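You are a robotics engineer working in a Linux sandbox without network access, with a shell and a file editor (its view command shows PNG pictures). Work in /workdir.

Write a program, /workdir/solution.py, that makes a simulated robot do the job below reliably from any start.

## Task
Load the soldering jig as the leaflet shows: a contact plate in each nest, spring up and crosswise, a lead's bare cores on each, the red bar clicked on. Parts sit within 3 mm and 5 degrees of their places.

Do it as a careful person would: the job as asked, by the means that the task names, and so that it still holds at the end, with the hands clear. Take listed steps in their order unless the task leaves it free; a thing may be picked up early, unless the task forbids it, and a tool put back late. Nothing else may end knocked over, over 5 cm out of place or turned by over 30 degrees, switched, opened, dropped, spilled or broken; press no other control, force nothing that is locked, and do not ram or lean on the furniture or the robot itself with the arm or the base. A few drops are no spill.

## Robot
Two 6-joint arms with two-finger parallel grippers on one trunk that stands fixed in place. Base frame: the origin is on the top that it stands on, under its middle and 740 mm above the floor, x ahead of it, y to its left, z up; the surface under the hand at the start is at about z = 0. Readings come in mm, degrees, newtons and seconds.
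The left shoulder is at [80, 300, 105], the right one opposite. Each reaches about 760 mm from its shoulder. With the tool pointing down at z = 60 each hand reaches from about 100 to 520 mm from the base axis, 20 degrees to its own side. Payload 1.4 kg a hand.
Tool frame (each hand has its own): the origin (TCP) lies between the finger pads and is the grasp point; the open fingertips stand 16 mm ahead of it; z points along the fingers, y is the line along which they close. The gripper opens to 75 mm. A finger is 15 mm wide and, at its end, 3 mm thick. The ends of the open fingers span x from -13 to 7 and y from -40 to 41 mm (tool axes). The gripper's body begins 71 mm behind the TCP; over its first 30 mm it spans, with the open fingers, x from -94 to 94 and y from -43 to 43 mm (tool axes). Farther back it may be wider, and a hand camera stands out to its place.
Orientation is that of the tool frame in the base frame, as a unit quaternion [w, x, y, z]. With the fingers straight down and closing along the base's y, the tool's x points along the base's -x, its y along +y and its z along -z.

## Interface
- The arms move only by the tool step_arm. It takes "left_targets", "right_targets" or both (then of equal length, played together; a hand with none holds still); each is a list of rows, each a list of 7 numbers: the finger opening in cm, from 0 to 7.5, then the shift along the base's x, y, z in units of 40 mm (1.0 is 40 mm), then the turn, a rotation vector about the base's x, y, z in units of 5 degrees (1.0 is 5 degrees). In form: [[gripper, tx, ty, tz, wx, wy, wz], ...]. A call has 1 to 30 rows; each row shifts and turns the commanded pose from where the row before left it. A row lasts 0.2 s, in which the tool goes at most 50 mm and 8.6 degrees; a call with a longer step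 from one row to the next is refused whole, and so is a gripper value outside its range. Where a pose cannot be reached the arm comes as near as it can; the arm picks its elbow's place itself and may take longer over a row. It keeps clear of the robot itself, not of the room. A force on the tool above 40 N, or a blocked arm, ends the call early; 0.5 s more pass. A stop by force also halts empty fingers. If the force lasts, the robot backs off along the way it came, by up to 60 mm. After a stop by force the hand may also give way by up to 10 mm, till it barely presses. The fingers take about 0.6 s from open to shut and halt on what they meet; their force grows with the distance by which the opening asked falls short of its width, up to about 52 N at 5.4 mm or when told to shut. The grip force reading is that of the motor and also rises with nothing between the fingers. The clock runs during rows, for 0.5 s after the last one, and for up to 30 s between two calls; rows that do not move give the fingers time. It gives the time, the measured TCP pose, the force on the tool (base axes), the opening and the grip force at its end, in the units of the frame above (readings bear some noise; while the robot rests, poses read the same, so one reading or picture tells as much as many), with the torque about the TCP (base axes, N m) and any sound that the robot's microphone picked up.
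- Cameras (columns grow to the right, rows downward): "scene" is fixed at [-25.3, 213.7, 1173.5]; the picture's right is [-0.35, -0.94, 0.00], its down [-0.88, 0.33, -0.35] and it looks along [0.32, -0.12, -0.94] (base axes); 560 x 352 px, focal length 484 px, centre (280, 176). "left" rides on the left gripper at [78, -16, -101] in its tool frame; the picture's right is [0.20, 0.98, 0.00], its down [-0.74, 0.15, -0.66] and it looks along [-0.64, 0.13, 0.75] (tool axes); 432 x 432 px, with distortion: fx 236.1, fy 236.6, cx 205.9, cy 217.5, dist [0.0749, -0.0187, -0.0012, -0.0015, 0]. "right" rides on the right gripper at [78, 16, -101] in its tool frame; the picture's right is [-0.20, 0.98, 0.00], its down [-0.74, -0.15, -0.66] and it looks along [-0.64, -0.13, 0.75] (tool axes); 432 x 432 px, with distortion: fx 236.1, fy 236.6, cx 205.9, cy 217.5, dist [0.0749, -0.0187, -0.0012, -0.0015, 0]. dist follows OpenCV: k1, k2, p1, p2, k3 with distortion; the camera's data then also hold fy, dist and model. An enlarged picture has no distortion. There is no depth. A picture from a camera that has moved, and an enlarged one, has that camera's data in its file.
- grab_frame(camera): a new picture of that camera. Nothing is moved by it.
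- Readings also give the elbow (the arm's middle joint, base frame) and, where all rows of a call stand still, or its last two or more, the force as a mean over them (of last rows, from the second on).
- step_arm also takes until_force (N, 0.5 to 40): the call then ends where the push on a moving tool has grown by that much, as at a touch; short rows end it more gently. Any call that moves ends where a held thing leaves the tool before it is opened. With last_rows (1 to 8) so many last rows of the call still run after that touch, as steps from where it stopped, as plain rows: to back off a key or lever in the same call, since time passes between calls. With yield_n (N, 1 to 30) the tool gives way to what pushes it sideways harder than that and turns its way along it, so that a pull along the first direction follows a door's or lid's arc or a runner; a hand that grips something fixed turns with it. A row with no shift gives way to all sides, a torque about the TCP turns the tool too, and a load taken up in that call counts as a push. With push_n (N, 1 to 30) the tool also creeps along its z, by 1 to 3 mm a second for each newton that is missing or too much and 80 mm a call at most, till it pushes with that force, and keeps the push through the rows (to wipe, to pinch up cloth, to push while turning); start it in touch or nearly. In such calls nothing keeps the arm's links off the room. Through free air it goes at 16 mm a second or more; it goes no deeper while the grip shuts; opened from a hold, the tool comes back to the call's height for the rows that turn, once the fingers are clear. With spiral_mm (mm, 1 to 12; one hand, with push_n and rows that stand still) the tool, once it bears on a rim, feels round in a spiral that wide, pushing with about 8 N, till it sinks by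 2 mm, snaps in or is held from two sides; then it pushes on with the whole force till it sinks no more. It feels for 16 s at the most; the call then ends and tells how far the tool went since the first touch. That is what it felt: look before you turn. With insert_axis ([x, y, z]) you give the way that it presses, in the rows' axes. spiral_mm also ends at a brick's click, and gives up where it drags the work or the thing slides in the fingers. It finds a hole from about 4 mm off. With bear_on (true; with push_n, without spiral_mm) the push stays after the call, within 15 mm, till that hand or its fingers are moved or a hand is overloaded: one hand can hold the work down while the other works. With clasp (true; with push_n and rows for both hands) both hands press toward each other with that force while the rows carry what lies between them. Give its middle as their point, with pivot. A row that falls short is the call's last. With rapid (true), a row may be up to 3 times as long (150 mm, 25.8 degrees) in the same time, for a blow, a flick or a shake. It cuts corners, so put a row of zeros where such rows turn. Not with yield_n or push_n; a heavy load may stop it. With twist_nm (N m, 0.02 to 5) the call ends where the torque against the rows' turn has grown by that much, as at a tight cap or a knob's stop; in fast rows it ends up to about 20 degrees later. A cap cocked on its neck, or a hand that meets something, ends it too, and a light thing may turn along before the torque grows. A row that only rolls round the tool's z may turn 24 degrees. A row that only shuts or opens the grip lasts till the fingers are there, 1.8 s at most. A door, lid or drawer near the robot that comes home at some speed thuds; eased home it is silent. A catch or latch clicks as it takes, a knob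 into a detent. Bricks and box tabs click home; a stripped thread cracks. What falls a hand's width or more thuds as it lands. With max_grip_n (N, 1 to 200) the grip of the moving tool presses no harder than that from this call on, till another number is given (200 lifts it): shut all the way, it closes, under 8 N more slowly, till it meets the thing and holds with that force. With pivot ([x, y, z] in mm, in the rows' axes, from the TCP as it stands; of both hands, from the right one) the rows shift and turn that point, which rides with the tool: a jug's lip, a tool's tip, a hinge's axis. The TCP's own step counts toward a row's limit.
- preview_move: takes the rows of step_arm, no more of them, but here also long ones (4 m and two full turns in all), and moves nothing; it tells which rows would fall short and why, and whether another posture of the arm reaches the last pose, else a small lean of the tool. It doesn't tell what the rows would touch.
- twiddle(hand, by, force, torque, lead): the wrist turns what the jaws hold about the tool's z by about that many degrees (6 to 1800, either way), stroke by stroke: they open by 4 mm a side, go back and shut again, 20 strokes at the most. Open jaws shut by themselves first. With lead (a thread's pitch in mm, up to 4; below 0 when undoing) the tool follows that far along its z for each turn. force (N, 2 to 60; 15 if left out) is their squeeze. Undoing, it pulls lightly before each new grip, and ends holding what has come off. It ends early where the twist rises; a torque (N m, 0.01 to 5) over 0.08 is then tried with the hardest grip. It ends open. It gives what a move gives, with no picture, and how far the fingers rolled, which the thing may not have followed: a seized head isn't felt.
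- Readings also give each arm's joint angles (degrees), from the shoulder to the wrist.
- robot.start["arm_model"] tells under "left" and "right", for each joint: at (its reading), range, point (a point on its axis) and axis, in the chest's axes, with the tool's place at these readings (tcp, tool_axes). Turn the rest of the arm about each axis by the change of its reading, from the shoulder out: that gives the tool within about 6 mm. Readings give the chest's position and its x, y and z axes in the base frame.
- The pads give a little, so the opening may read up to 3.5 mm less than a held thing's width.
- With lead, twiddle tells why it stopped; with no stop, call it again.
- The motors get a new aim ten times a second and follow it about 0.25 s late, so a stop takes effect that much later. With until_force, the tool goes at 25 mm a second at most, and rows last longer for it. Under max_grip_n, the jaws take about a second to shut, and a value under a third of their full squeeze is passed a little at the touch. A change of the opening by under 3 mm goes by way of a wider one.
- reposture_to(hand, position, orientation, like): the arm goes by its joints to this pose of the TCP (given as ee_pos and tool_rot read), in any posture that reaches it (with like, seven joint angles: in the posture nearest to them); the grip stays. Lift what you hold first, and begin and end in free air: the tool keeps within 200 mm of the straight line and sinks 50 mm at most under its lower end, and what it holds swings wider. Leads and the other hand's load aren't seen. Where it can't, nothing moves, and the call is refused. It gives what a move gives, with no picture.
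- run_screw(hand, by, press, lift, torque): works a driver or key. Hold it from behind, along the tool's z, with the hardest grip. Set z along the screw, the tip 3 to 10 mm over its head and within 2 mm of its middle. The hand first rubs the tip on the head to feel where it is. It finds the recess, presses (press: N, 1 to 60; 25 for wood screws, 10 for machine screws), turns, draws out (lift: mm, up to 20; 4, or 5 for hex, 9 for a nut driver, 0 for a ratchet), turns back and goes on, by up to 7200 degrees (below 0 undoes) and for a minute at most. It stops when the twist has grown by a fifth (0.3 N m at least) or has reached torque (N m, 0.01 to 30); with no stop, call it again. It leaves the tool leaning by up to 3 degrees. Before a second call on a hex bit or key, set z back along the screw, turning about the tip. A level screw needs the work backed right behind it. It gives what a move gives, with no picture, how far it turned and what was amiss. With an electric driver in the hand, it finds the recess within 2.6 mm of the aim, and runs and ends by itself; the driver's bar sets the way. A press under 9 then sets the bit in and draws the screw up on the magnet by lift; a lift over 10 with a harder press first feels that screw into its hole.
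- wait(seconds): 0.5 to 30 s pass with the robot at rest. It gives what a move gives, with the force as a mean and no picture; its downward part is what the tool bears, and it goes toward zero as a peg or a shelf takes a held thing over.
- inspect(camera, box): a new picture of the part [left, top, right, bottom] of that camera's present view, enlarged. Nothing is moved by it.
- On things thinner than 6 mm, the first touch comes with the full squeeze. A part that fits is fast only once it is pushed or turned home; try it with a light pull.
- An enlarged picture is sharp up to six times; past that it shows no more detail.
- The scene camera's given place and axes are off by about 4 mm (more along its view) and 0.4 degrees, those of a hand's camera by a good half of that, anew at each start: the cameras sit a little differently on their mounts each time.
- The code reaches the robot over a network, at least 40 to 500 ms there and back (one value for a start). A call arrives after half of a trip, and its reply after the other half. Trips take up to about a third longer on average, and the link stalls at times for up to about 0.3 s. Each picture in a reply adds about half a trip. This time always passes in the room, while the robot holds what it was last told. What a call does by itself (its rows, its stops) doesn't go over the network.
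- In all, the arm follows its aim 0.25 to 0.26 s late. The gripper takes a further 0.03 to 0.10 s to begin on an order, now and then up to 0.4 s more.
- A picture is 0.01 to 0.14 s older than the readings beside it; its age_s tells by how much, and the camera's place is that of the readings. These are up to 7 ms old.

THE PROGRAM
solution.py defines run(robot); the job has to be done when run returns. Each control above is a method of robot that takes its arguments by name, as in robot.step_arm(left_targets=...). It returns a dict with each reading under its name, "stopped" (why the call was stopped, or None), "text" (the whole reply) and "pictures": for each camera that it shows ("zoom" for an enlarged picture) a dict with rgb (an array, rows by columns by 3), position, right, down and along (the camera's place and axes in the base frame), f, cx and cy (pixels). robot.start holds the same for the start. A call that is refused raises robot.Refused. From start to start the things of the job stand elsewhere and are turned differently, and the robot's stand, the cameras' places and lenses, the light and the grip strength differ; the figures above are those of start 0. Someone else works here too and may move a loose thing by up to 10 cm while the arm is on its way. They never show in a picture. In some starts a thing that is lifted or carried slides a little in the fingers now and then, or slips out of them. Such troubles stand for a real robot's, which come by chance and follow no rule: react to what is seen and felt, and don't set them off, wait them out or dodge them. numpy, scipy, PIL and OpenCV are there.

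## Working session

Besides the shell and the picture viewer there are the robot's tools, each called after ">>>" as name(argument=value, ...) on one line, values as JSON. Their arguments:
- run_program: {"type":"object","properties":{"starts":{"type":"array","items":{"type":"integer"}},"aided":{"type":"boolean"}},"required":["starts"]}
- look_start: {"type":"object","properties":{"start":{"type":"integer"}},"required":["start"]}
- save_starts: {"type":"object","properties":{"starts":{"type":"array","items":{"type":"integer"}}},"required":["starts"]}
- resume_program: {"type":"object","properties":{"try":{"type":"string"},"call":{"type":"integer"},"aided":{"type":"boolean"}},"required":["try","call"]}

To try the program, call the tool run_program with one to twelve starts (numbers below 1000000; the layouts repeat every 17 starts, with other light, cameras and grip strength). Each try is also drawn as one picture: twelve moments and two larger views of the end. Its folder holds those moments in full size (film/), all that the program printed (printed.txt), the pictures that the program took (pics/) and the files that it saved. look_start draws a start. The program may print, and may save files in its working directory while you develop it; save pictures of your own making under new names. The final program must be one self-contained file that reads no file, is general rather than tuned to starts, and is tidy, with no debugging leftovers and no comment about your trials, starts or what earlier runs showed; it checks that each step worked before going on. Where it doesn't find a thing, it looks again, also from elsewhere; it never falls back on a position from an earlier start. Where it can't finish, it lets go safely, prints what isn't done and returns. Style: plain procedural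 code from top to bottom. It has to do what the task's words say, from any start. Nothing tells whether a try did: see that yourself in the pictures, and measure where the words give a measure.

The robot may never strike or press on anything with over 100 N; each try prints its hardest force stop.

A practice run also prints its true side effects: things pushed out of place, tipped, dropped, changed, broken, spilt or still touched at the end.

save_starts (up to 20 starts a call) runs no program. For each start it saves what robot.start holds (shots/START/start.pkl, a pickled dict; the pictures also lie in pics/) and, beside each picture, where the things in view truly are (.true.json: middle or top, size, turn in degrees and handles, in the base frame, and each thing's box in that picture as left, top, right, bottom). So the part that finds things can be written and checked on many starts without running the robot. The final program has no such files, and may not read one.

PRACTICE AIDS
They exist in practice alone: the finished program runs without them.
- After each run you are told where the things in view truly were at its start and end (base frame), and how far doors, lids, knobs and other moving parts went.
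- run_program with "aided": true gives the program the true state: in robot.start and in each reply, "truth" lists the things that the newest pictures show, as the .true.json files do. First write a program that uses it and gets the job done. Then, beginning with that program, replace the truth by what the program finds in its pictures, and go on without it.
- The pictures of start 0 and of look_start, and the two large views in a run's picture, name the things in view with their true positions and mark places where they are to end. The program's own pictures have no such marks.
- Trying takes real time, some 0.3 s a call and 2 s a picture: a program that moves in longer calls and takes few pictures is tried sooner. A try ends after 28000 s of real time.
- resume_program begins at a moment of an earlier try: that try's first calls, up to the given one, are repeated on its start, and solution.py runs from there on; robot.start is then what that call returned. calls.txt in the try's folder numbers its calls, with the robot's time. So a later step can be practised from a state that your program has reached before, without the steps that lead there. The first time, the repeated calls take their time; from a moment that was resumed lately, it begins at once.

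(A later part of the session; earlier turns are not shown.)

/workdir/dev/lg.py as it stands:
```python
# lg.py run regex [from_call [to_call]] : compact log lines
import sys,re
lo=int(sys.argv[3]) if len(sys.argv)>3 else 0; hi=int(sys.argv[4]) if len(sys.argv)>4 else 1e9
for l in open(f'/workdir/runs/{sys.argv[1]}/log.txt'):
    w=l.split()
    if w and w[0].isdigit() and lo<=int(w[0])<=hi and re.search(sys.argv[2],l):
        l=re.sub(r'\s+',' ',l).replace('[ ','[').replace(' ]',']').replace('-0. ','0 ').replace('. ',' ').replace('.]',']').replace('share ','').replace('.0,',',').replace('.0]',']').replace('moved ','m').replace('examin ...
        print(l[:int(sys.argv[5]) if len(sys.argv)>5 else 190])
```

```bash
cd /workdir && python3 dev/lg.py 023_start40 'plan|at grasp|!|shut|spotted' 0 600 170 | cut -c1-170 | awk 'NR<=75'
```

```text
108 182 spotted b[-8 -448 12]0.62 l[-80 510 4]0.93 l[-102 174 4]0.87 l[-92 316 20]0.75 l[-96 268 20]0.70 l[66 34 20]0.69 l[-94 -18 28]0.46 p[-40 -360 4]0.83 p[-136 -344 1
110 198 plan plate right 0 1.00 [118.3 -100 22] tilt 0 [-3 -0.5 21.8 0 0 -90] 12 
113 216 at grasp [-1.2 0.2 4.3] [-0.4 -0.1 2.8] 
114 219 at grasp [-1.3 0 4] [-0.3 -0.3 4.9] 
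115 222 at grasp [-1.4 -0.4 3.8] [0.1 -0.7 5.8] 
116 223 shut 0.80 
136 247 plan plate right 0 1.60 [118.3 -50 22] tilt 0 [-3 -0.5 21.8 0 0 -90] 12 
139 260 at grasp [-0.3 -0.9 3.9] [-0.3 0 3.9] 
140 262 at grasp [-0.4 -1.1 3.6] [-0.4 -1.1 4.8] 
141 265 at grasp [-0.3 -1.3 3.3] [0.3 -0.7 5.8] 
142 266 shut 0.80 
161 287 plan plate right 0 2.90 [118.3 0 22] tilt 0 [-3 0.5 21.8 0 0 90] 12 
164 299 at grasp [0.9 -0.4 4.4] [0.5 0.2 1.7] 
165 302 at grasp [0.6 -0.1 4.1] [0.6 0.2 3.1] 
166 305 at grasp [0.7 -0.4 3.9] [-0.8 -0.8 3.6] 
167 306 shut 0.70 
186 326 plan plate right None 15.59 [-43.5 32.4 22.3] tilt 147 [-6 0 -7.7 172.6 0.2 -50.9] 38 
189 340 at grasp [-2.5 1.3 6.1] [-0.1 0.9 3.5] 
190 343 at grasp [-2.3 0.6 5.8] [0.8 0.6 7.4] 
191 345 at grasp [-2.4 0.8 5.6] [-0.3 0.6 8.8] 
194 348 plan plate right None 15.86 [-38.8 50.7 22] tilt 146 [-8.8 0.1 -5 -160.4 1.2 80.8] 38 
197 361 at grasp [0.4 0.3 5.4] [-0.1 0.9 5.9] 
198 364 at grasp [0.2 0.3 4.9] [-3 0.1 8.9] 
199 366 at grasp [0.5 0.1 4.7] [-2.2 -0.3 10.5] 
202 369 plan plate right None 19.42 [-47.2 122.2 22.2] tilt 147 [-8.8 -0.1 -5.1 160.7 0.6 -80.7] 38 
205 382 at grasp [0 -0.1 5.7] [-1.8 0 6.4] 
206 385 at grasp [-0.1 0.1 5.4] [-2.2 0.6 9.3] 
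207 388 at grasp [-0.1 0.2 5.3] [-3.5 0.7 11] 
210 392 plan plate right None 15.21 [-43 -129 22.3] tilt 147 [-6 0 -7.7 172.4 0.5 -51.4] 38 
213 405 ! stopped in row 4 (right hand): the force on the tool passed its limit at 40 N (the readings are from after the stop); the commanded pose is now the measured one
213 405 at grasp [-2.6 0.6 6.4] [0.8 -0.8 2] 
214 408 at grasp [-2.2 0.7 6.1] [0.9 0.1 3.8] 
215 410 at grasp [-2 0.3 5.7] [-0.7 0.4 6.4] 
218 415 plan plate right None 19.67 [-33.9 43.9 22.2] tilt 147 [-6.1 0 -7.7 172.4 0 -51.7] 38 
221 430 at grasp [-1.8 0.7 6.4] [0.7 -0.1 5.5] 
222 433 at grasp [-1.9 0.5 5.8] [0.5 0.7 6.6] 
223 436 at grasp [-1.8 0.8 5.7] [-1.7 1.4 8.1] 
226 438 plan plate right None 20.28 [-25.5 123.3 22.3] tilt 147 [-8.8 -0.1 -5.1 160.9 0.6 -80.4] 38 
229 452 at grasp [-0.7 1.1 5.6] [-3.2 -0.1 5.2] 
230 455 at grasp [-0.6 0.9 5.3] [-3.4 0.7 10] 
231 457 at grasp [-1 0.8 5.2] [-4.4 -0.1 9.1] 
234 460 plan plate right None 19.80 [-23.2 -79.1 22] tilt 147 [-6 0.2 -7.7 -172 2.3 51.4] 38 
237 475 at grasp [0.9 -0.7 5.9] [-0.8 0 5.3] 
238 477 at grasp [1 -0.6 5.6] [-0.2 1.1 6.5] 
239 480 at grasp [0.9 -0.5 5.3] [0.2 1 9] 
242 483 plan plate right None 17.66 [-106.3 -394.7 10.1] tilt 147 [-6.1 0.1 -7.7 -172.2 1.3 51.7] 38 
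245 497 at grasp [-0.7 2.2 5.5] [-0.8 -0.4 3.3] 
246 499 at grasp [-0.5 2.2 5.3] [-1 -0.7 5.6] 
247 502 at grasp [-0.3 2.1 5.3] [1.4 0.1 7.9] 
298 567 spotted b[-8 -448 12]0.71 l[-104 174 4]0.88 l[-90 316 20]0.83 l[-94 268 20]0.81 l[66 34 20]0.69 l[-6 558 4]0.49 l[-92 -32 28]0.48 p[4 -214 4]0.68 p[-34 -22 12]0.3
300 577 plan plate right None 15.31 [-19.4 66.7 22.2] tilt 147 [-8.8 0 -5.1 160.9 0.2 -80.5] 38 
303 590 at grasp [-2.2 1.5 6.2] [-1.5 -0.3 6.9] 
304 593 at grasp [-2 1.2 6] [-3 -1.3 10.1] 
305 595 at grasp [-2.1 1.3 5.8] [-5.2 -0.6 10.7] 
308 599 plan plate right None 16.89 [-27.6 126.1 22.1] tilt 147 [-8.8 0.1 -5.1 -160.6 1.1 80.5] 38 
311 613 at grasp [0.4 -1.7 5.6] [-2 0.7 7.1] 
312 615 at grasp [0.5 -1.6 5.2] [-2.2 1.5 10.8] 
313 618 at grasp [0.5 -1.5 5.2] [-3.4 2.1 11.7] 
316 621 plan plate right None 18.00 [-30.3 29.3 22.2] tilt 147 [-6 0 -7.7 -172.6 0.2 51.1] 38 
319 638 at grasp [-2.2 0.8 6.4] [-0.5 -0.2 4.5] 
320 641 at grasp [-1.9 0.4 6.1] [0 0.9 8.1] 
321 643 at grasp [-1.8 0.8 6] [-0.2 0.3 9.3] 
324 646 plan plate right None 18.44 [-45.7 128.4 22.2] tilt 147 [-8.8 -0.1 -5.1 160.6 0.7 -80.7] 38 
327 660 ! stopped in row 4 (right hand): the force on the tool passed its limit at 40 N (the readings are from after the stop); the commanded pose is now the measured one
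327 660 at grasp [-0.1 0.8 5.5] [-0.2 0.2 1.3] 
328 663 at grasp [-0.1 0.7 5.1] [-1.3 -0.2 6.5] 
329 666 at grasp [-0.3 0.5 4.8] [-2.8 0.6 8.6] 
332 670 plan plate right None 21.61 [-31.3 35.6 22] tilt 147 [-6 0.2 -7.7 -172.1 2.7 50.8] 38 
335 685 at grasp [-1.7 -2.1 6.3] [-0.9 0.4 2.5] 
336 687 at grasp [-1.4 -2 5.9] [-1 0.8 6.9] 
337 690 at grasp [-1.5 -2.1 5.7] [-1.7 1.2 8.1] 
340 694 plan plate right None 21.61 [-21.3 128 22.1] tilt 147 [-8.8 0.2 -5.1 -160.5 1.8 80.2] 38 
343 706 at grasp [-0.9 -2.9 6.3] [-2.5 1 5.7] 
344 709 at grasp [-0.6 -2.6 6.2] [-2.9 2.3 9.2] 
345 712 at grasp [-0.6 -2.9 6] [-4.8 1.1 11.5] 
```

```bash
cd /workdir && python3 dev/lg.py 023_start34 'plan|at grasp|!|shut|confirm|down|CLICK|press' 0 6000 170 | cut -c1-170
```

```text
112 190 plan plate right 0 3.98 [118.3 -100 22] tilt 0 [-3 4.6 22.5 -15.7 15.7 89] 12 
115 204 at grasp [0.8 -0.2 -0.4] [-0.3 -0.1 -0.3] 
116 205 shut 0.70 
128 224 down [-0.9 -0.1 -0.5] [0.8 1.4 4.4 1.9 -0.3 -0.2] 
131 228 down [-2.1 -1.4 -0.1] [1 0.3 3 0.3 -0.4 -0.1] 
136 236 down [1.8 -0.6 2.5] [0.5 1.1 2.9 0.7 -0.3 0.1] 
139 240 down [0.3 0 2] [0.4 1.1 2.7 1.1 -0.3 0.2] 
144 247 down [0.7 0.5 2.4] [0.5 1.1 3 0.9 -0.3 0.1] 
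147 251 down [0.4 -0.3 1.7] [0.5 1.2 3.3 1.1 -0.4 0.1] 
154 257 cf plate #11 at [118.7 -99.5 22.2] yaw 180 tilt 1 m[0.4 0.5 0.2 0.6 0.5 -0] 0.59/125 TRUE [496, -99, 29] y180.0 t0 
156 260 plan plate right 0 4.83 [118.3 -50 22] tilt 0 [-3 6.5 22.3 -27.4 -27.4 -86.9] 12 
159 274 at grasp [1.6 -0.7 0.7] [0.8 0 0.2] 
160 275 shut 0.60 
170 289 down [1.1 0.1 0.9] [0.3 2.2 0.2 1.3 -0.2 0.3] 
177 296 cf plate #18 at [119.5 -49.9 21.8] yaw 180 tilt 1 m[1.2 0.1 -0.2 -1.3 -0.4 -0.1] 0.37/109 TRUE [496, -51, 29] y180.0 t0 
179 299 plan plate right 0 6.86 [118.3 0 22] tilt 0 [-3 6.5 22.3 -27.4 -27.4 -86.9] 12 
182 310 at grasp [1.4 -1 0.6] [-0.6 -0.2 -0.4] 
183 311 shut 0.40 
193 324 down [1.5 0.7 1.4] [1.5 2 2.2 -0.3 -0.3 0] 
200 330 cf plate #25 at [119 0.8 22.4] yaw 179 tilt 0 m[0.7 0.8 0.4 -0.1 0.1 -0.9] 0.45/109 TRUE [496, 0, 29] y179.0 t0 
202 334 plan plate left 1 2.53 [118.3 100 22] tilt 0 [-3 -3.6 22.9 15.7 -15.7 89] 12 
208 365 at grasp [3.5 -1.9 9.5] [-2.5 1.5 3.2] 
209 367 at grasp [3.8 -1.7 9] [-1.2 1 3.7] 
210 370 at grasp [3.9 -2.1 8.7] [-1.1 0.9 4.8] 
213 373 plan plate left 1 3.00 [118.3 100 22] tilt 0 [-3 -3.6 22.9 15.7 -15.7 89] 12 
216 383 at grasp [2.2 -1 0.7] [1.7 -2 1] 
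217 386 at grasp [1.4 -0.6 0.8] [-1.1 0.4 1.1] 
218 387 shut 0.50 
234 408 down [1.5 0 2.7] [0.4 -1.3 0 -0.9 -0.2 -0.2] 
241 416 cf plate #35 at [119.5 100.7 22.2] yaw -180 tilt 1 m[1.2 0.7 0.2 0 -0.7 0.2] 0.46/104 TRUE [496, 101, 29] y-180.0 t0 
243 419 plan plate left 0 5.76 [118.3 50 22] tilt 0 [-3 -4.6 22.5 15.7 15.7 -89] 12 
246 432 at grasp [1.1 1.2 -0.2] [0.8 -0.6 0.6] 
247 435 at grasp [-0.2 0.8 0.6] [0.4 0.1 0.1] 
248 436 shut 0.80 
261 456 down [1.8 -0.4 0.8] [0.4 -1 1.9 -0.9 -0.2 0.3] 
268 462 cf plate #42 at [118.6 49.7 21.7] yaw -180 tilt 1 m[0.3 -0.3 -0.3 -0.4 -0.4 0.2] 0.51/124 TRUE [496, 49, 29] y-180.0 t0 
284 484 plan lead left None 7.39 [-166.3 185.4 6.5] tilt 1 [56.5 0 10.7 0 0 -0] 16 
287 502 ! stopped in row 4 (left hand): the force on the tool passed its limit at 40 N (the readings are from after the stop); the commanded pose is now the measured one 
287 502 at grasp [-0.2 2.1 9.9] [-0.7 0.6 1.9] 
288 505 at grasp [-0.3 0.8 9.3] [-1.3 0.7 5.3] 
289 508 at grasp [-0.3 0.4 9] [0.4 -2.5 10] 
366 617 plan lead left None 7.38 [-166.9 203.1 6.5] tilt 1 [56.5 0 10.7 0 0 -0] 16 
369 642 at grasp [0.5 0.1 2.9] [0.5 -1.3 2.4] 
370 645 at grasp [0.1 0 2.7] [-0.6 0.5 2.4] 
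371 648 at grasp [0.3 0.2 2.7] [0.2 -1.1 3.8] 
372 649 shut 5.10 
380 658 plan lead right 0 10.86 [-92.8 -100 27.5] tilt 0 [50.8 0 11.6 0 -28 -0] 16 
388 680 at grasp [-0.2 -1.4 0.1] [-2.7 -0.8 -0.3] 
389 682 at grasp [1 -0.8 1.7] [-2.4 -1.8 -0.4] 
390 683 shut 5.10 
406 709 down [-0.1 -0.4 -0.4] [2.4 0 -0.4 0.1 -0.5 -0.1] 
413 717 cf lead #63 at [-92.7 -99 27.4] yaw -0 tilt 3 m[0.1 1 -0.1 3.2 0.7 -0.3] 0.49/71 TRUE [366, -100, 27] y-90.0 t0 
418 729 plan lead left 3 1.61 [-92.8 100 27.5] tilt 0 [58.6 0 11.3 -0.1 10 -0] 16 
421 740 at grasp [-2.9 1.5 3.9] [-0.1 0 3.4] 
422 743 at grasp [-2 1.1 3.8] [0.4 0.6 4.6] 
423 746 at grasp [-1.9 1.2 3.6] [0.8 0.3 4.9] 
424 747 shut 5.30 
438 768 down [-1.9 0.6 -0.7] [0.5 0.1 0 0.1 0.2 -0] 
445 777 cf lead #70 at [-92.4 99 27.5] yaw 0 tilt 0 m[0.4 -1 0 -0.2 0.2 0.2] 0.54/71 TRUE [366, 100, 27] y-90.0 t0 
449 782 plan lead left 2 2.14 [-92.8 50 27.5] tilt 0 [58.6 0 11.3 0 10 -0] 16 
452 794 at grasp [-0.6 0 -1] [1 0.5 -0.8] 
453 795 shut 5.20 
465 813 down [0.1 0 0.6] [0.4 0.2 1.2 0 0.1 0.1] 
472 821 cf lead #77 at [-92.5 48.7 28.2] yaw 0 tilt 1 m[0.3 -1.3 0.7 1 0.6 0.2] 0.56/72 TRUE [366, 50, 27] y-90.0 t0 
472 821 plan lead left 1 2.44 [-92.8 0 27.5] tilt 0 [58.6 0 11.3 -0.1 10 -0] 16 
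475 832 at grasp [0.3 -0.6 2.5] [0.6 -1.1 2] 
476 834 at grasp [0.7 -0.9 2.3] [0.3 -1.1 3.4] 
477 837 at grasp [0.1 -0.9 2.3] [-0.7 -1.1 3.1] 
478 838 shut 5.10 
490 857 down [-2.5 1.9 -0.2] [0.4 -0.1 2.1 -0.1 -0.2 -0.1] 
497 865 cf lead #83 at [-93 -1.3 27.9] yaw 0 tilt 0 m[-0.2 -1.3 0.4 0.2 0.4 0.3] 0.54/69 TRUE [366, 0, 27] y-90.0 t0 
501 870 plan lead left 0 5.02 [-92.8 -50 27.5] tilt 0 [56.5 0 10.7 0.2 0 -0] 16 
504 881 at grasp [-0.9 1.5 -0.3] [0.3 0.1 -0.4] 
505 884 at grasp [0.1 0.7 -0.7] [-0.3 0.3 0.5] 
506 885 shut 5.20 
518 903 down [1.2 -1.2 1] [0.6 0.8 -0.9 0.3 0.3 -0.2] 
525 911 cf lead #90 at [-93.5 -50.3 27] yaw -0 tilt 1 m[-0.7 -0.3 -0.5 -1.3 -0.1 -0.1] 0.54/72 TRUE [366, -50, 27] y-90.0 t0 
529 921 cf plate #91 at [118.5 -99.5 22.6] yaw 180 tilt 0 m[0.2 0.5 0.6 0.2 0.2 -0.1] 0.58/124 TRUE [496, -99, 29] y180.0 t0 
532 923 cf plate #92 at [118.2 -50.7 23.2] yaw 180 tilt 0 m[-0.1 -0.7 1.2 0.1 0.4 -0.1] 0.50/125 TRUE [496, -51, 29] y180.0 t0 
535 928 cf plate #93 at [119.6 -0.1 22] yaw 180 tilt 1 m[1.3 -0.1 0 0.4 -1 -0.3] 0.41/112 TRUE [496, 0, 29] y179.0 t0 
539 937 cf plate #94 at [118.2 100.9 21.9] yaw -180 tilt 0 m[-0.1 0.9 -0.1 0.4 0 0.1] 0.59/124 TRUE [496, 101, 29] y-180.0 t0 
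542 939 cf plate #95 at [118.4 49.4 22] yaw -180 tilt 1 m[0.1 -0.6 0 -0.5 -0.2 0.1] 0.46/125 TRUE [496, 49, 29] y-180.0 t0 
545 945 cf lead #96 at [-92.8 98.7 27.2] yaw 0 tilt 1 m[0 -1.3 -0.3 1.3 0.3 0.1] 0.59/67 TRUE [366, 100, 27] y-90.0 t0 
548 947 cf lead #97 at [-92.3 48.5 27.6] yaw 0 tilt 2 m[0.5 -1.5 0.1 1.8 0.5 0.1] 0.56/67 TRUE [366, 50, 27] y-90.0 t0 
551 950 cf lead #98 at [-92.3 -1.7 27.9] yaw 0 tilt 1 m[0.5 -1.7 0.4 1.1 0.4 0.2] 0.53/69 TRUE [366, 0, 27] y-90.0 t0 
554 953 cf lead #99 at [-93.3 -50 27.4] yaw 0 tilt 1 m[-0.5 0 -0.1 0.6 0 0] 0.52/69 TRUE [366, -50, 27] y-90.0 t0 
558 965 cf lead #100 at [-92.7 -99 27.3] yaw -0 tilt 4 m[0.1 1 -0.2 3.6 0.6 -0.3] 0.47/71 TRUE [366, -100, 27] y-90.0 t0 
562 970 plan bar right 0 4.84 [21.8 0 31.7] tilt 0 [3.6 0 29.6 31.3 0 177.3] 28 
565 982 at grasp [-1.9 -0.2 -1.4] [-0.6 0.6 -0.4] 
566 983 shut 15.40 
583 1013 down [0.9 1.4 -0.5] [0.1 2.2 0 0.3 -0.1 0.2] 
591 1024 press 0 [17.6 -2.5 76.2] [2.8 1.9 0.1] 
592 1025 press 3 [18.7 -2.2 74.3] [0.1 -0.1 1.6] 
593 1026 press 6 [18.4 -2.1 72.9] [0.3 0.1 4.5] 
594 1027 ! None ['heard: snap'] snap 
594 1027 press 9 [18.8 -1.9 72] [0.7 1.4 5.7] 
596 1031 CLICKED ['snap'] 
```

```bash
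cd /workdir && cat src/p6_find.py src/p2_view.py; python3 dev/lg.py 022_start40 'plan|at grasp|!|shut' 0 300 170 | cut -c1-150 | head -30
```

```text
# ---------------------------------------------------------------------------------------------
# Finding the jig, and correcting the arms by it

def features(view):
    """How black, how bright red and how brown each pixel of a view is, from 0 to 1."""
    if "features" not in view.maps:
        colours = log_colours(view, 1)
        warmth = colours[..., 0] - colours[..., 1]
        warmth -= min(np.percentile(warmth[view.free > 0], 10), 0.15)
        hollow = cv2.morphologyEx(colours[..., 0], cv2.MORPH_BLACKHAT, np.ones((61, 61)))
        black = np.clip(2 * hollow - 0.8, 0, 1) * np.clip(1.4 - 4 * warmth, 0, 1)
        view.maps["features"] = np.dstack([black, 4 * warmth - 2.4, 2.5 * warmth]).clip(0, 1)
    return view.maps["features"]


def from_above(views, height, cell=CELL):
    """Maps of the three features at one height, as means over the views, and their weight."""
    points = map_points(height, cell)
    total, weight = np.zeros_like(points), np.zeros_like(points[..., :1])
    for view in views:
        eye = view.pose[:3, 3].astype(np.float32)
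        near = np.ix_(abs(points[:, 0, 0] - eye[0]) < 1.6 * eye[2], abs(points[0, :, 1] - eye[1]) < 1.6 * eye[2])
        local = (points[near] - eye) @ view.pose[:3, :3].astype(np.float32)
        if local.size:
            pixels = to_pixels(view, local)
            steepness = (eye[2] - height) ** 2 / (local ** 2).sum(-1)
            worth = (sample(view.free, pixels) * (local[..., 2] > 30) * steepness ** 2)[..., None]
            total[near] += worth * sample(features(view), pixels)
            weight[near] += worth
    return (*np.moveaxis(total / (weight + 2e-3), -1, 0), weight[..., 0])


def rough_jig(views):
    """Pose of the big brown base in the frame that the views are placed in."""
    cell = 5.0
    _, _, brown, weight = from_above(views, BASE_TOP, cell)
    brown = (brown - 0.42) * np.minimum(weight * 20, 1)
    offsets = cell * np.stack(np.mgrid[-48:49, -48:49], -1)
    options = []
    for yaw in range(-24, 25, 4):
        outside = (np.abs(offsets @ pose(turn=(0, 0, yaw))[:2, :2]) - BASE_HALF).max(-1)
        template = np.select([outside < -30, outside < 0, outside < 25], [0.3, 1.0, -1.0], 0.0)
        score = cv2.filter2D(brown, -1, template / template.clip(0).sum(), borderType=cv2.BORDER_CONSTANT)
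        place = map_points(0, cell)[np.unravel_index(score.argmax(), score.shape)]
        options.append((score.max(), pose(place, (0, 0, yaw))))
    return max(options, key=lambda option: option[0])


def jig_as_seen(arm, view, errors):
    """The nudge by which the jig would seem displaced in a view, were these the arm's errors."""
    truly = true_chain(arm, np.broadcast_to(view.q, errors.shape[:-1] + (6,)), view.slack, errors)[0]
    return difference(view.pose @ inverse(truly @ arm.camera), np.eye(4))


def sensitivity(arm, view):
    """How the jig seems displaced in a view: now, and for each unit of each error's size."""
    trials = arm.errors + np.vstack([np.zeros(len(ERROR_SIZE)), 0.1 * np.diag(ERROR_SIZE)])
    seen = jig_as_seen(arm, view, trials)
    return seen[0], (seen[1:] - seen[0]).T / 0.1


def wobble(view, shift, turn):
    """Spread of the jig's seeming pose that comes of a small unknown shift and turn of the hand."""
    lever = np.eye(6)
    lever[:3, 3:] = np.radians(np.cross(np.eye(3), view.pose[:3, 3] + 100 * view.pose[:3, 2]))
    return lever @ spread_of(shift, turn) @ lever.T


def learn_errors(arm):
    """Fit the arm's errors to all its sightings of the jig."""
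    for _ in range(3):
        normal, pull = np.eye(len(ERROR_SIZE)), (ERROR_MEAN - arm.errors) / ERROR_SIZE
        for view, doubt in arm.sightings:
            miss, slope = sensitivity(arm, view)
            trust = np.linalg.inv(doubt)
            trust /= 1 + miss @ trust @ miss / 60 * (len(arm.sightings) > 4)
            normal += slope.T @ trust @ slope
            pull -= slope.T @ trust @ miss
        arm.doubt = np.linalg.inv(normal)
        arm.errors = arm.errors + ERROR_SIZE * (arm.doubt @ pull)


def find_jig(view):
    """Fit the jig in a view, searching as widely as the arm's errors are in doubt."""
    arm = view.arm
    place_view(view)
    slope = sensitivity(arm, view)[1]
    spread = slope @ arm.doubt @ slope.T + wobble(view, 1.0, 0.2)
    return fit([view], jig_shape, np.eye(4), spread, 0.4, tries=2 if arm.sightings else 5)


def learn_from(views):
    """Learn an arm's errors from its views of the jig, the clearest first."""
    arm, views = views[0].arm, list(views)
    while views:
        results = [find_jig(view) for view in views[:1 if len(arm.sightings) > 1 else None]]
        best = np.argmax([merit(result) for result in results])
        view, result = views.pop(best), results[best]
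        note("  jig", arm.side, result.share, result.edges, difference(result.pose, np.eye(4)))
        if result.edges >= 100 and result.share > 0.3:
            view.pose = inverse(result.pose) @ view.pose
            doubt = np.linalg.inv(result.told / 2 + 1e-3 * np.eye(6)) + wobble(view, 0.4, 0.06)
            arm.sightings.append((SimpleNamespace(**vars(view)), doubt))
            learn_errors(arm)


def align(arm):
    """Correct the hand's pose where it stands by a picture of the jig."""
    view = look(arm)
    result = fit([view], jig_shape, np.eye(4), wobble(view, 1.5, 0.25), 0.4)
    if result.edges >= 40 and result.share > 0.35:
        arm.fix = inverse(result.pose) @ arm.fix
    return result


def in_sight(arm, T, points):
    """How many of the points the camera would show clear of the fingers, from tool poses."""
    x, y, z = np.moveaxis(carry(inverse(T @ arm.camera), points), -1, 0)
    return ((abs(x) < 0.8 * z) & (y > -0.8 * z) & (y < 0.25 * z) & (z < 420)
            & ((y < -0.15 * z) | (abs(x) > 0.25 * z))).sum(-1)


def swing_pose(arm, bearing, radius, height, pitch=0.0, turn=0.0):
    """Tool pose by its bearing (outward of straight ahead) and distance from the shoulder."""
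    angle = np.radians(bearing * arm.outward)
    point = arm.points[0] * (1, 1, 0) + (radius * np.cos(angle), radius * np.sin(angle), height)
    return arm.base @ hand_pose(point, bearing * arm.outward + turn, pitch)


def find_fingertips(arm, view):
    """Correct the camera's place on the hand by where it shows the open fingers."""
    seen = SimpleNamespace(**{**vars(view), "pose": arm.camera, "free": np.ones_like(view.free)})
    result = fit([seen], fingertip_shape, np.eye(4), spread_of((2, 2, 2.5), 0.15), 0.3, tries=4)
    if result.share > 0.5:
        arm.camera = inverse(result.pose) @ arm.camera
    return result.share > 0.5


def first_look(job):
    """Look round with the hands drawn in. Finds the fingertips and, roughly, the jig."""
    for arm in job.arms:
        for bearing in (0, 25, 45):
            send(arm, [solve(arm, swing_pose(arm, bearing, 225, 135))[0]], WIDE_OPEN)
            if find_fingertips(arm, look(arm, carry(tool_pose(arm), [(0, 0, 5)])[0], 2.2)):
                break
    for pitch, radius, height in ((0, 225, 135), (20, 300, 160)):
        for arm in job.arms:
            for bearing in (-58, -20, 18, 55):
                send(arm, [solve(arm, swing_pose(arm, bearing, radius, height, pitch))[0]], 0)
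                job.views.append(look(arm))
        score, jig = rough_jig(job.views)
        if score > 0.12:
            for arm in job.arms:
                arm.base = inverse(jig) @ arm.base
            return True
    return False


def calibrate(job, arm):
    """Look at the jig from varied postures till the arm's errors are known."""
    take_turn(job, arm)
    count = 1500
    points = RANDOM.uniform((-230, -300, 95), (90, 300, 150), (count, 3))
    poses = (pose(points, np.outer(RANDOM.uniform(-150, 150, count), (0, 0, 1)))
             @ pose(turn=np.outer(180 - RANDOM.uniform(-25, 30, count), (0, 1, 0)))
             @ pose(turn=np.outer(RANDOM.uniform(-15, 15, count), (1, 0, 0))))
    q, usable = solve(arm, poses)
    shown = in_sight(arm, poses, JIG_EDGES[:, :3]) * usable * (clearance(arm, q, obstacles(job)) > 45)
    options = q[np.argsort(-shown)[:max(12, min(120, (shown > 190).sum()))]]
    goal, views = options[0], []
    for _ in range(7):
        travel(job, arm, goal)
        views.append(look(arm))
        apart = np.linalg.norm((options[:, None] - [view.q for view in views]) * (1, 1, 1, 1, 1, 0.4), axis=-1)
        goal = options[apart.min(1).argmax()]
    learn_from(views)
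    job.views += views
    for view in job.views:
        place_view(view)
    return len(arm.sightings) >= 5


def survey(job, offset=0.0):
    """Photograph the table within reach of both arms; offset varies the viewpoints."""
    views = []
    for arm in job.arms:
        take_turn(job, arm)
        set_fingers(arm, 0)
        room = obstacles(job)
        for radius, height, pitch, bearings in ((215, 135, 0, (60, 20, -20, -58)),
                                                (345, 125, 0, (-66, -40, -14, 12, 38, 64)),
                                                (440, 125, 20, (46, 20, -6, -30, -54))):
            for bearing in bearings:
                q, usable = solve(arm, swing_pose(arm, bearing + offset * 12, radius + abs(offset) * 15,
                                                  height, pitch, offset * 25))
                if usable and clearance(arm, q, room) > 25 and travel(job, arm, q):
                    views.append(look(arm))
    return views


def new_job(robot):
    sounds = []
    arms = [new_arm(robot, side, sounds) for side in ("left", "right")]
    return SimpleNamespace(arms=arms, things=[], views=[], sounds=sounds)


def set_up(job):
    """Find the jig and correct both arms by it. Returns whether that worked."""
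    if not first_look(job):
        return False
    job.fixed = fixed_heights(job.arms)
    job.far, job.boards = widened(job.fixed, 46), np.zeros_like(job.fixed)
    return all([calibrate(job, arm) or calibrate(job, arm) for arm in job.arms])


# ---------------------------------------------------------------------------------------------
# Pictures

def finger_corners(width, grow=0.0):
    """Corners of both fingers' sections in the tool frame: finger, section, corner, xyz."""
    return np.array([[[(x, side * (width / 2 + y), z + grow) for x in (back - grow, front + grow)
                       for y in (-grow, thick + grow)] for z, back, front, thick in FINGER]
                     for side in (-1, 1)])


def to_pixels(view, points):
    """Pixel coordinates of points given in the camera's frame."""
    depth = np.maximum(points[..., 2:], 5)
    return points[..., :2] / depth * view.f + view.centre


def project(view, points):
    return to_pixels(view, carry(inverse(view.pose), points))


def look(arm, point=None, zoom=1.0):
    """Take a picture with the hand's camera, enlarged about a point if one is given."""
    half = PICTURE / 2 / zoom
    centre = np.full(2, PICTURE / 2)
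    if point is not None:
        x, y, z = carry(inverse(tool_pose(arm) @ arm.camera), [point])[0]
        ray = np.array([x, y]) / max(z, 5)
        ray *= 1 + arm.lens.get("dist", [0])[0] * min(ray @ ray, 1)
        centre = np.clip(ray * arm.lens["f"] + (arm.lens["cx"], arm.lens["cy"]), half, PICTURE - half)
    box = [int(round(edge)) for edge in (*(centre - half), *(centre + half))]
    for _ in range(3):
        reply = arm.robot.inspect(camera=arm.side, box=box)
        listen(arm, reply)
        picture = reply["pictures"]["zoom"]
        if np.abs(difference(camera_pose(picture), arm.read @ arm.mount)).max() < 4:
            break
        take_readings(arm, arm.robot.wait(seconds=0.5))
    view = SimpleNamespace(
        arm=arm, rgb=picture["rgb"], f=picture["f"], width=arm.width, slack=arm.slack,
        centre=np.array([picture["cx"], picture["cy"]]) - 0.5, maps={}, q=arm.q)
    place_view(view)
    return view


def place_view(view):
    """Set a view's camera pose from what is known of its arm, and mask out the hand."""
    arm = view.arm
    view.pose = true_chain(arm, view.q, view.slack)[0] @ arm.camera
    view.free = np.ones(view.rgb.shape[:2], np.uint8)
    pieces = [finger[k:k + 2].reshape(-1, 3) for finger in finger_corners(view.width, 1.0)
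              for k in range(len(FINGER) - 1)]
    pieces.append(np.array(list(itertools.product((-90, 4), (-70, 70), (-63, -130)))))
    for piece in pieces:
        corners = to_pixels(view, carry(inverse(arm.camera), piece))
        cv2.fillConvexPoly(view.free, cv2.convexHull(np.rint(corners).astype(np.int32)), 0)


def sample(image, pixels, outside=0.0):
    """Image values at an array of pixel coordinates."""
    flat = np.clip(pixels, -99, 9999).reshape(-1, 2).astype(np.float32)
    padded = np.concatenate([flat, np.zeros((-len(flat) % 1024, 2), np.float32)]).reshape(-1, 1024, 2)
    values = cv2.remap(image.astype(np.float32, copy=False), padded, None, cv2.INTER_LINEAR,
                       borderMode=cv2.BORDER_CONSTANT, borderValue=outside)
    return values.reshape((-1,) + image.shape[2:])[:len(flat)].reshape(pixels.shape[:-1] + image.shape[2:])
110 180 plan plate right 0 1.04 [118.3 -100 22] tilt 0 [-3 -0.5 21.8 0 0 -90] 12 
113 197 at grasp [-0.5 -1.4 0.9] [-0.6 0.1 0.2] 
114 198 shut 0.90 
130 220 plan plate right 0 1.71 [118.3 -50 22] tilt 0 [-3 -0.5 21.8 0 0 -90] 12 
133 232 at grasp [0.3 0.2 1] [0.2 0.1 -0.5] 
134 233 shut 0.70 
154 257 plan plate right 0 3.09 [118.3 0 22] tilt 0 [-3 0.5 21.8 0 0 90] 12 
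157 268 at grasp [-0.3 -0.5 1.1] [-0.3 -0.8 -0.3] 
158 269 shut 0.50 
177 291 plan plate right None 15.64 [-107.1 -404.7 10.2] tilt 147 [-8.8 0 -5.1 160.8 0.1 -80.7] 38 
180 304 at grasp [1.2 1.8 2.2] [-0.8 0.3 0.4] 
181 306 at grasp [0.4 1.2 1.4] [-1.4 0.2 1.9] 
182 308 shut 25.20 
192 320 plan plate right None 9.49 [112.6 -632.5 12.1] tilt 64 [-10.5 0.1 -1.8 -0.7 -107.5 -0.5] 38 
195 331 at grasp [-2.6 1.2 1] [1.9 0.3 -1] 
196 334 at grasp [-1.5 0.8 1.2] [1.6 0.2 0.7] 
197 335 shut 26.90 
208 352 plan plate right None 6.87 [0.3 46.5 12] tilt 0 [-3.9 4.4 10.8 -13.7 -30.5 -47] 38 
211 362 at grasp [7.5 1.4 5.1] [2.1 -1.5 2.3] 
212 365 at grasp [7 1.2 4.9] [-2.6 2.9 1.2] 
213 367 at grasp [6.6 0.5 5] [1.4 -0.9 3.2] 
214 369 shut 24.90 
224 382 plan plate right 0 3.15 [118.3 50 22] tilt 0 [-3 3.6 22.9 -15.7 -15.7 -89] 12 
227 390 at grasp [1.2 0.5 2.5] [-0.2 1.2 0.6] 
228 393 at grasp [-0.6 0.3 -0] [-0.5 0.2 -0.2] 
229 394 shut 0.80 
250 425 plan plate right 0 2.48 [118.3 100 22] tilt 0 [-3 3.6 22.9 -15.7 -15.7 -89] 12 
253 438 at grasp [0.6 -0.3 1.6] [0.7 0.7 -0.3] 
254 439 shut 0.50 
```

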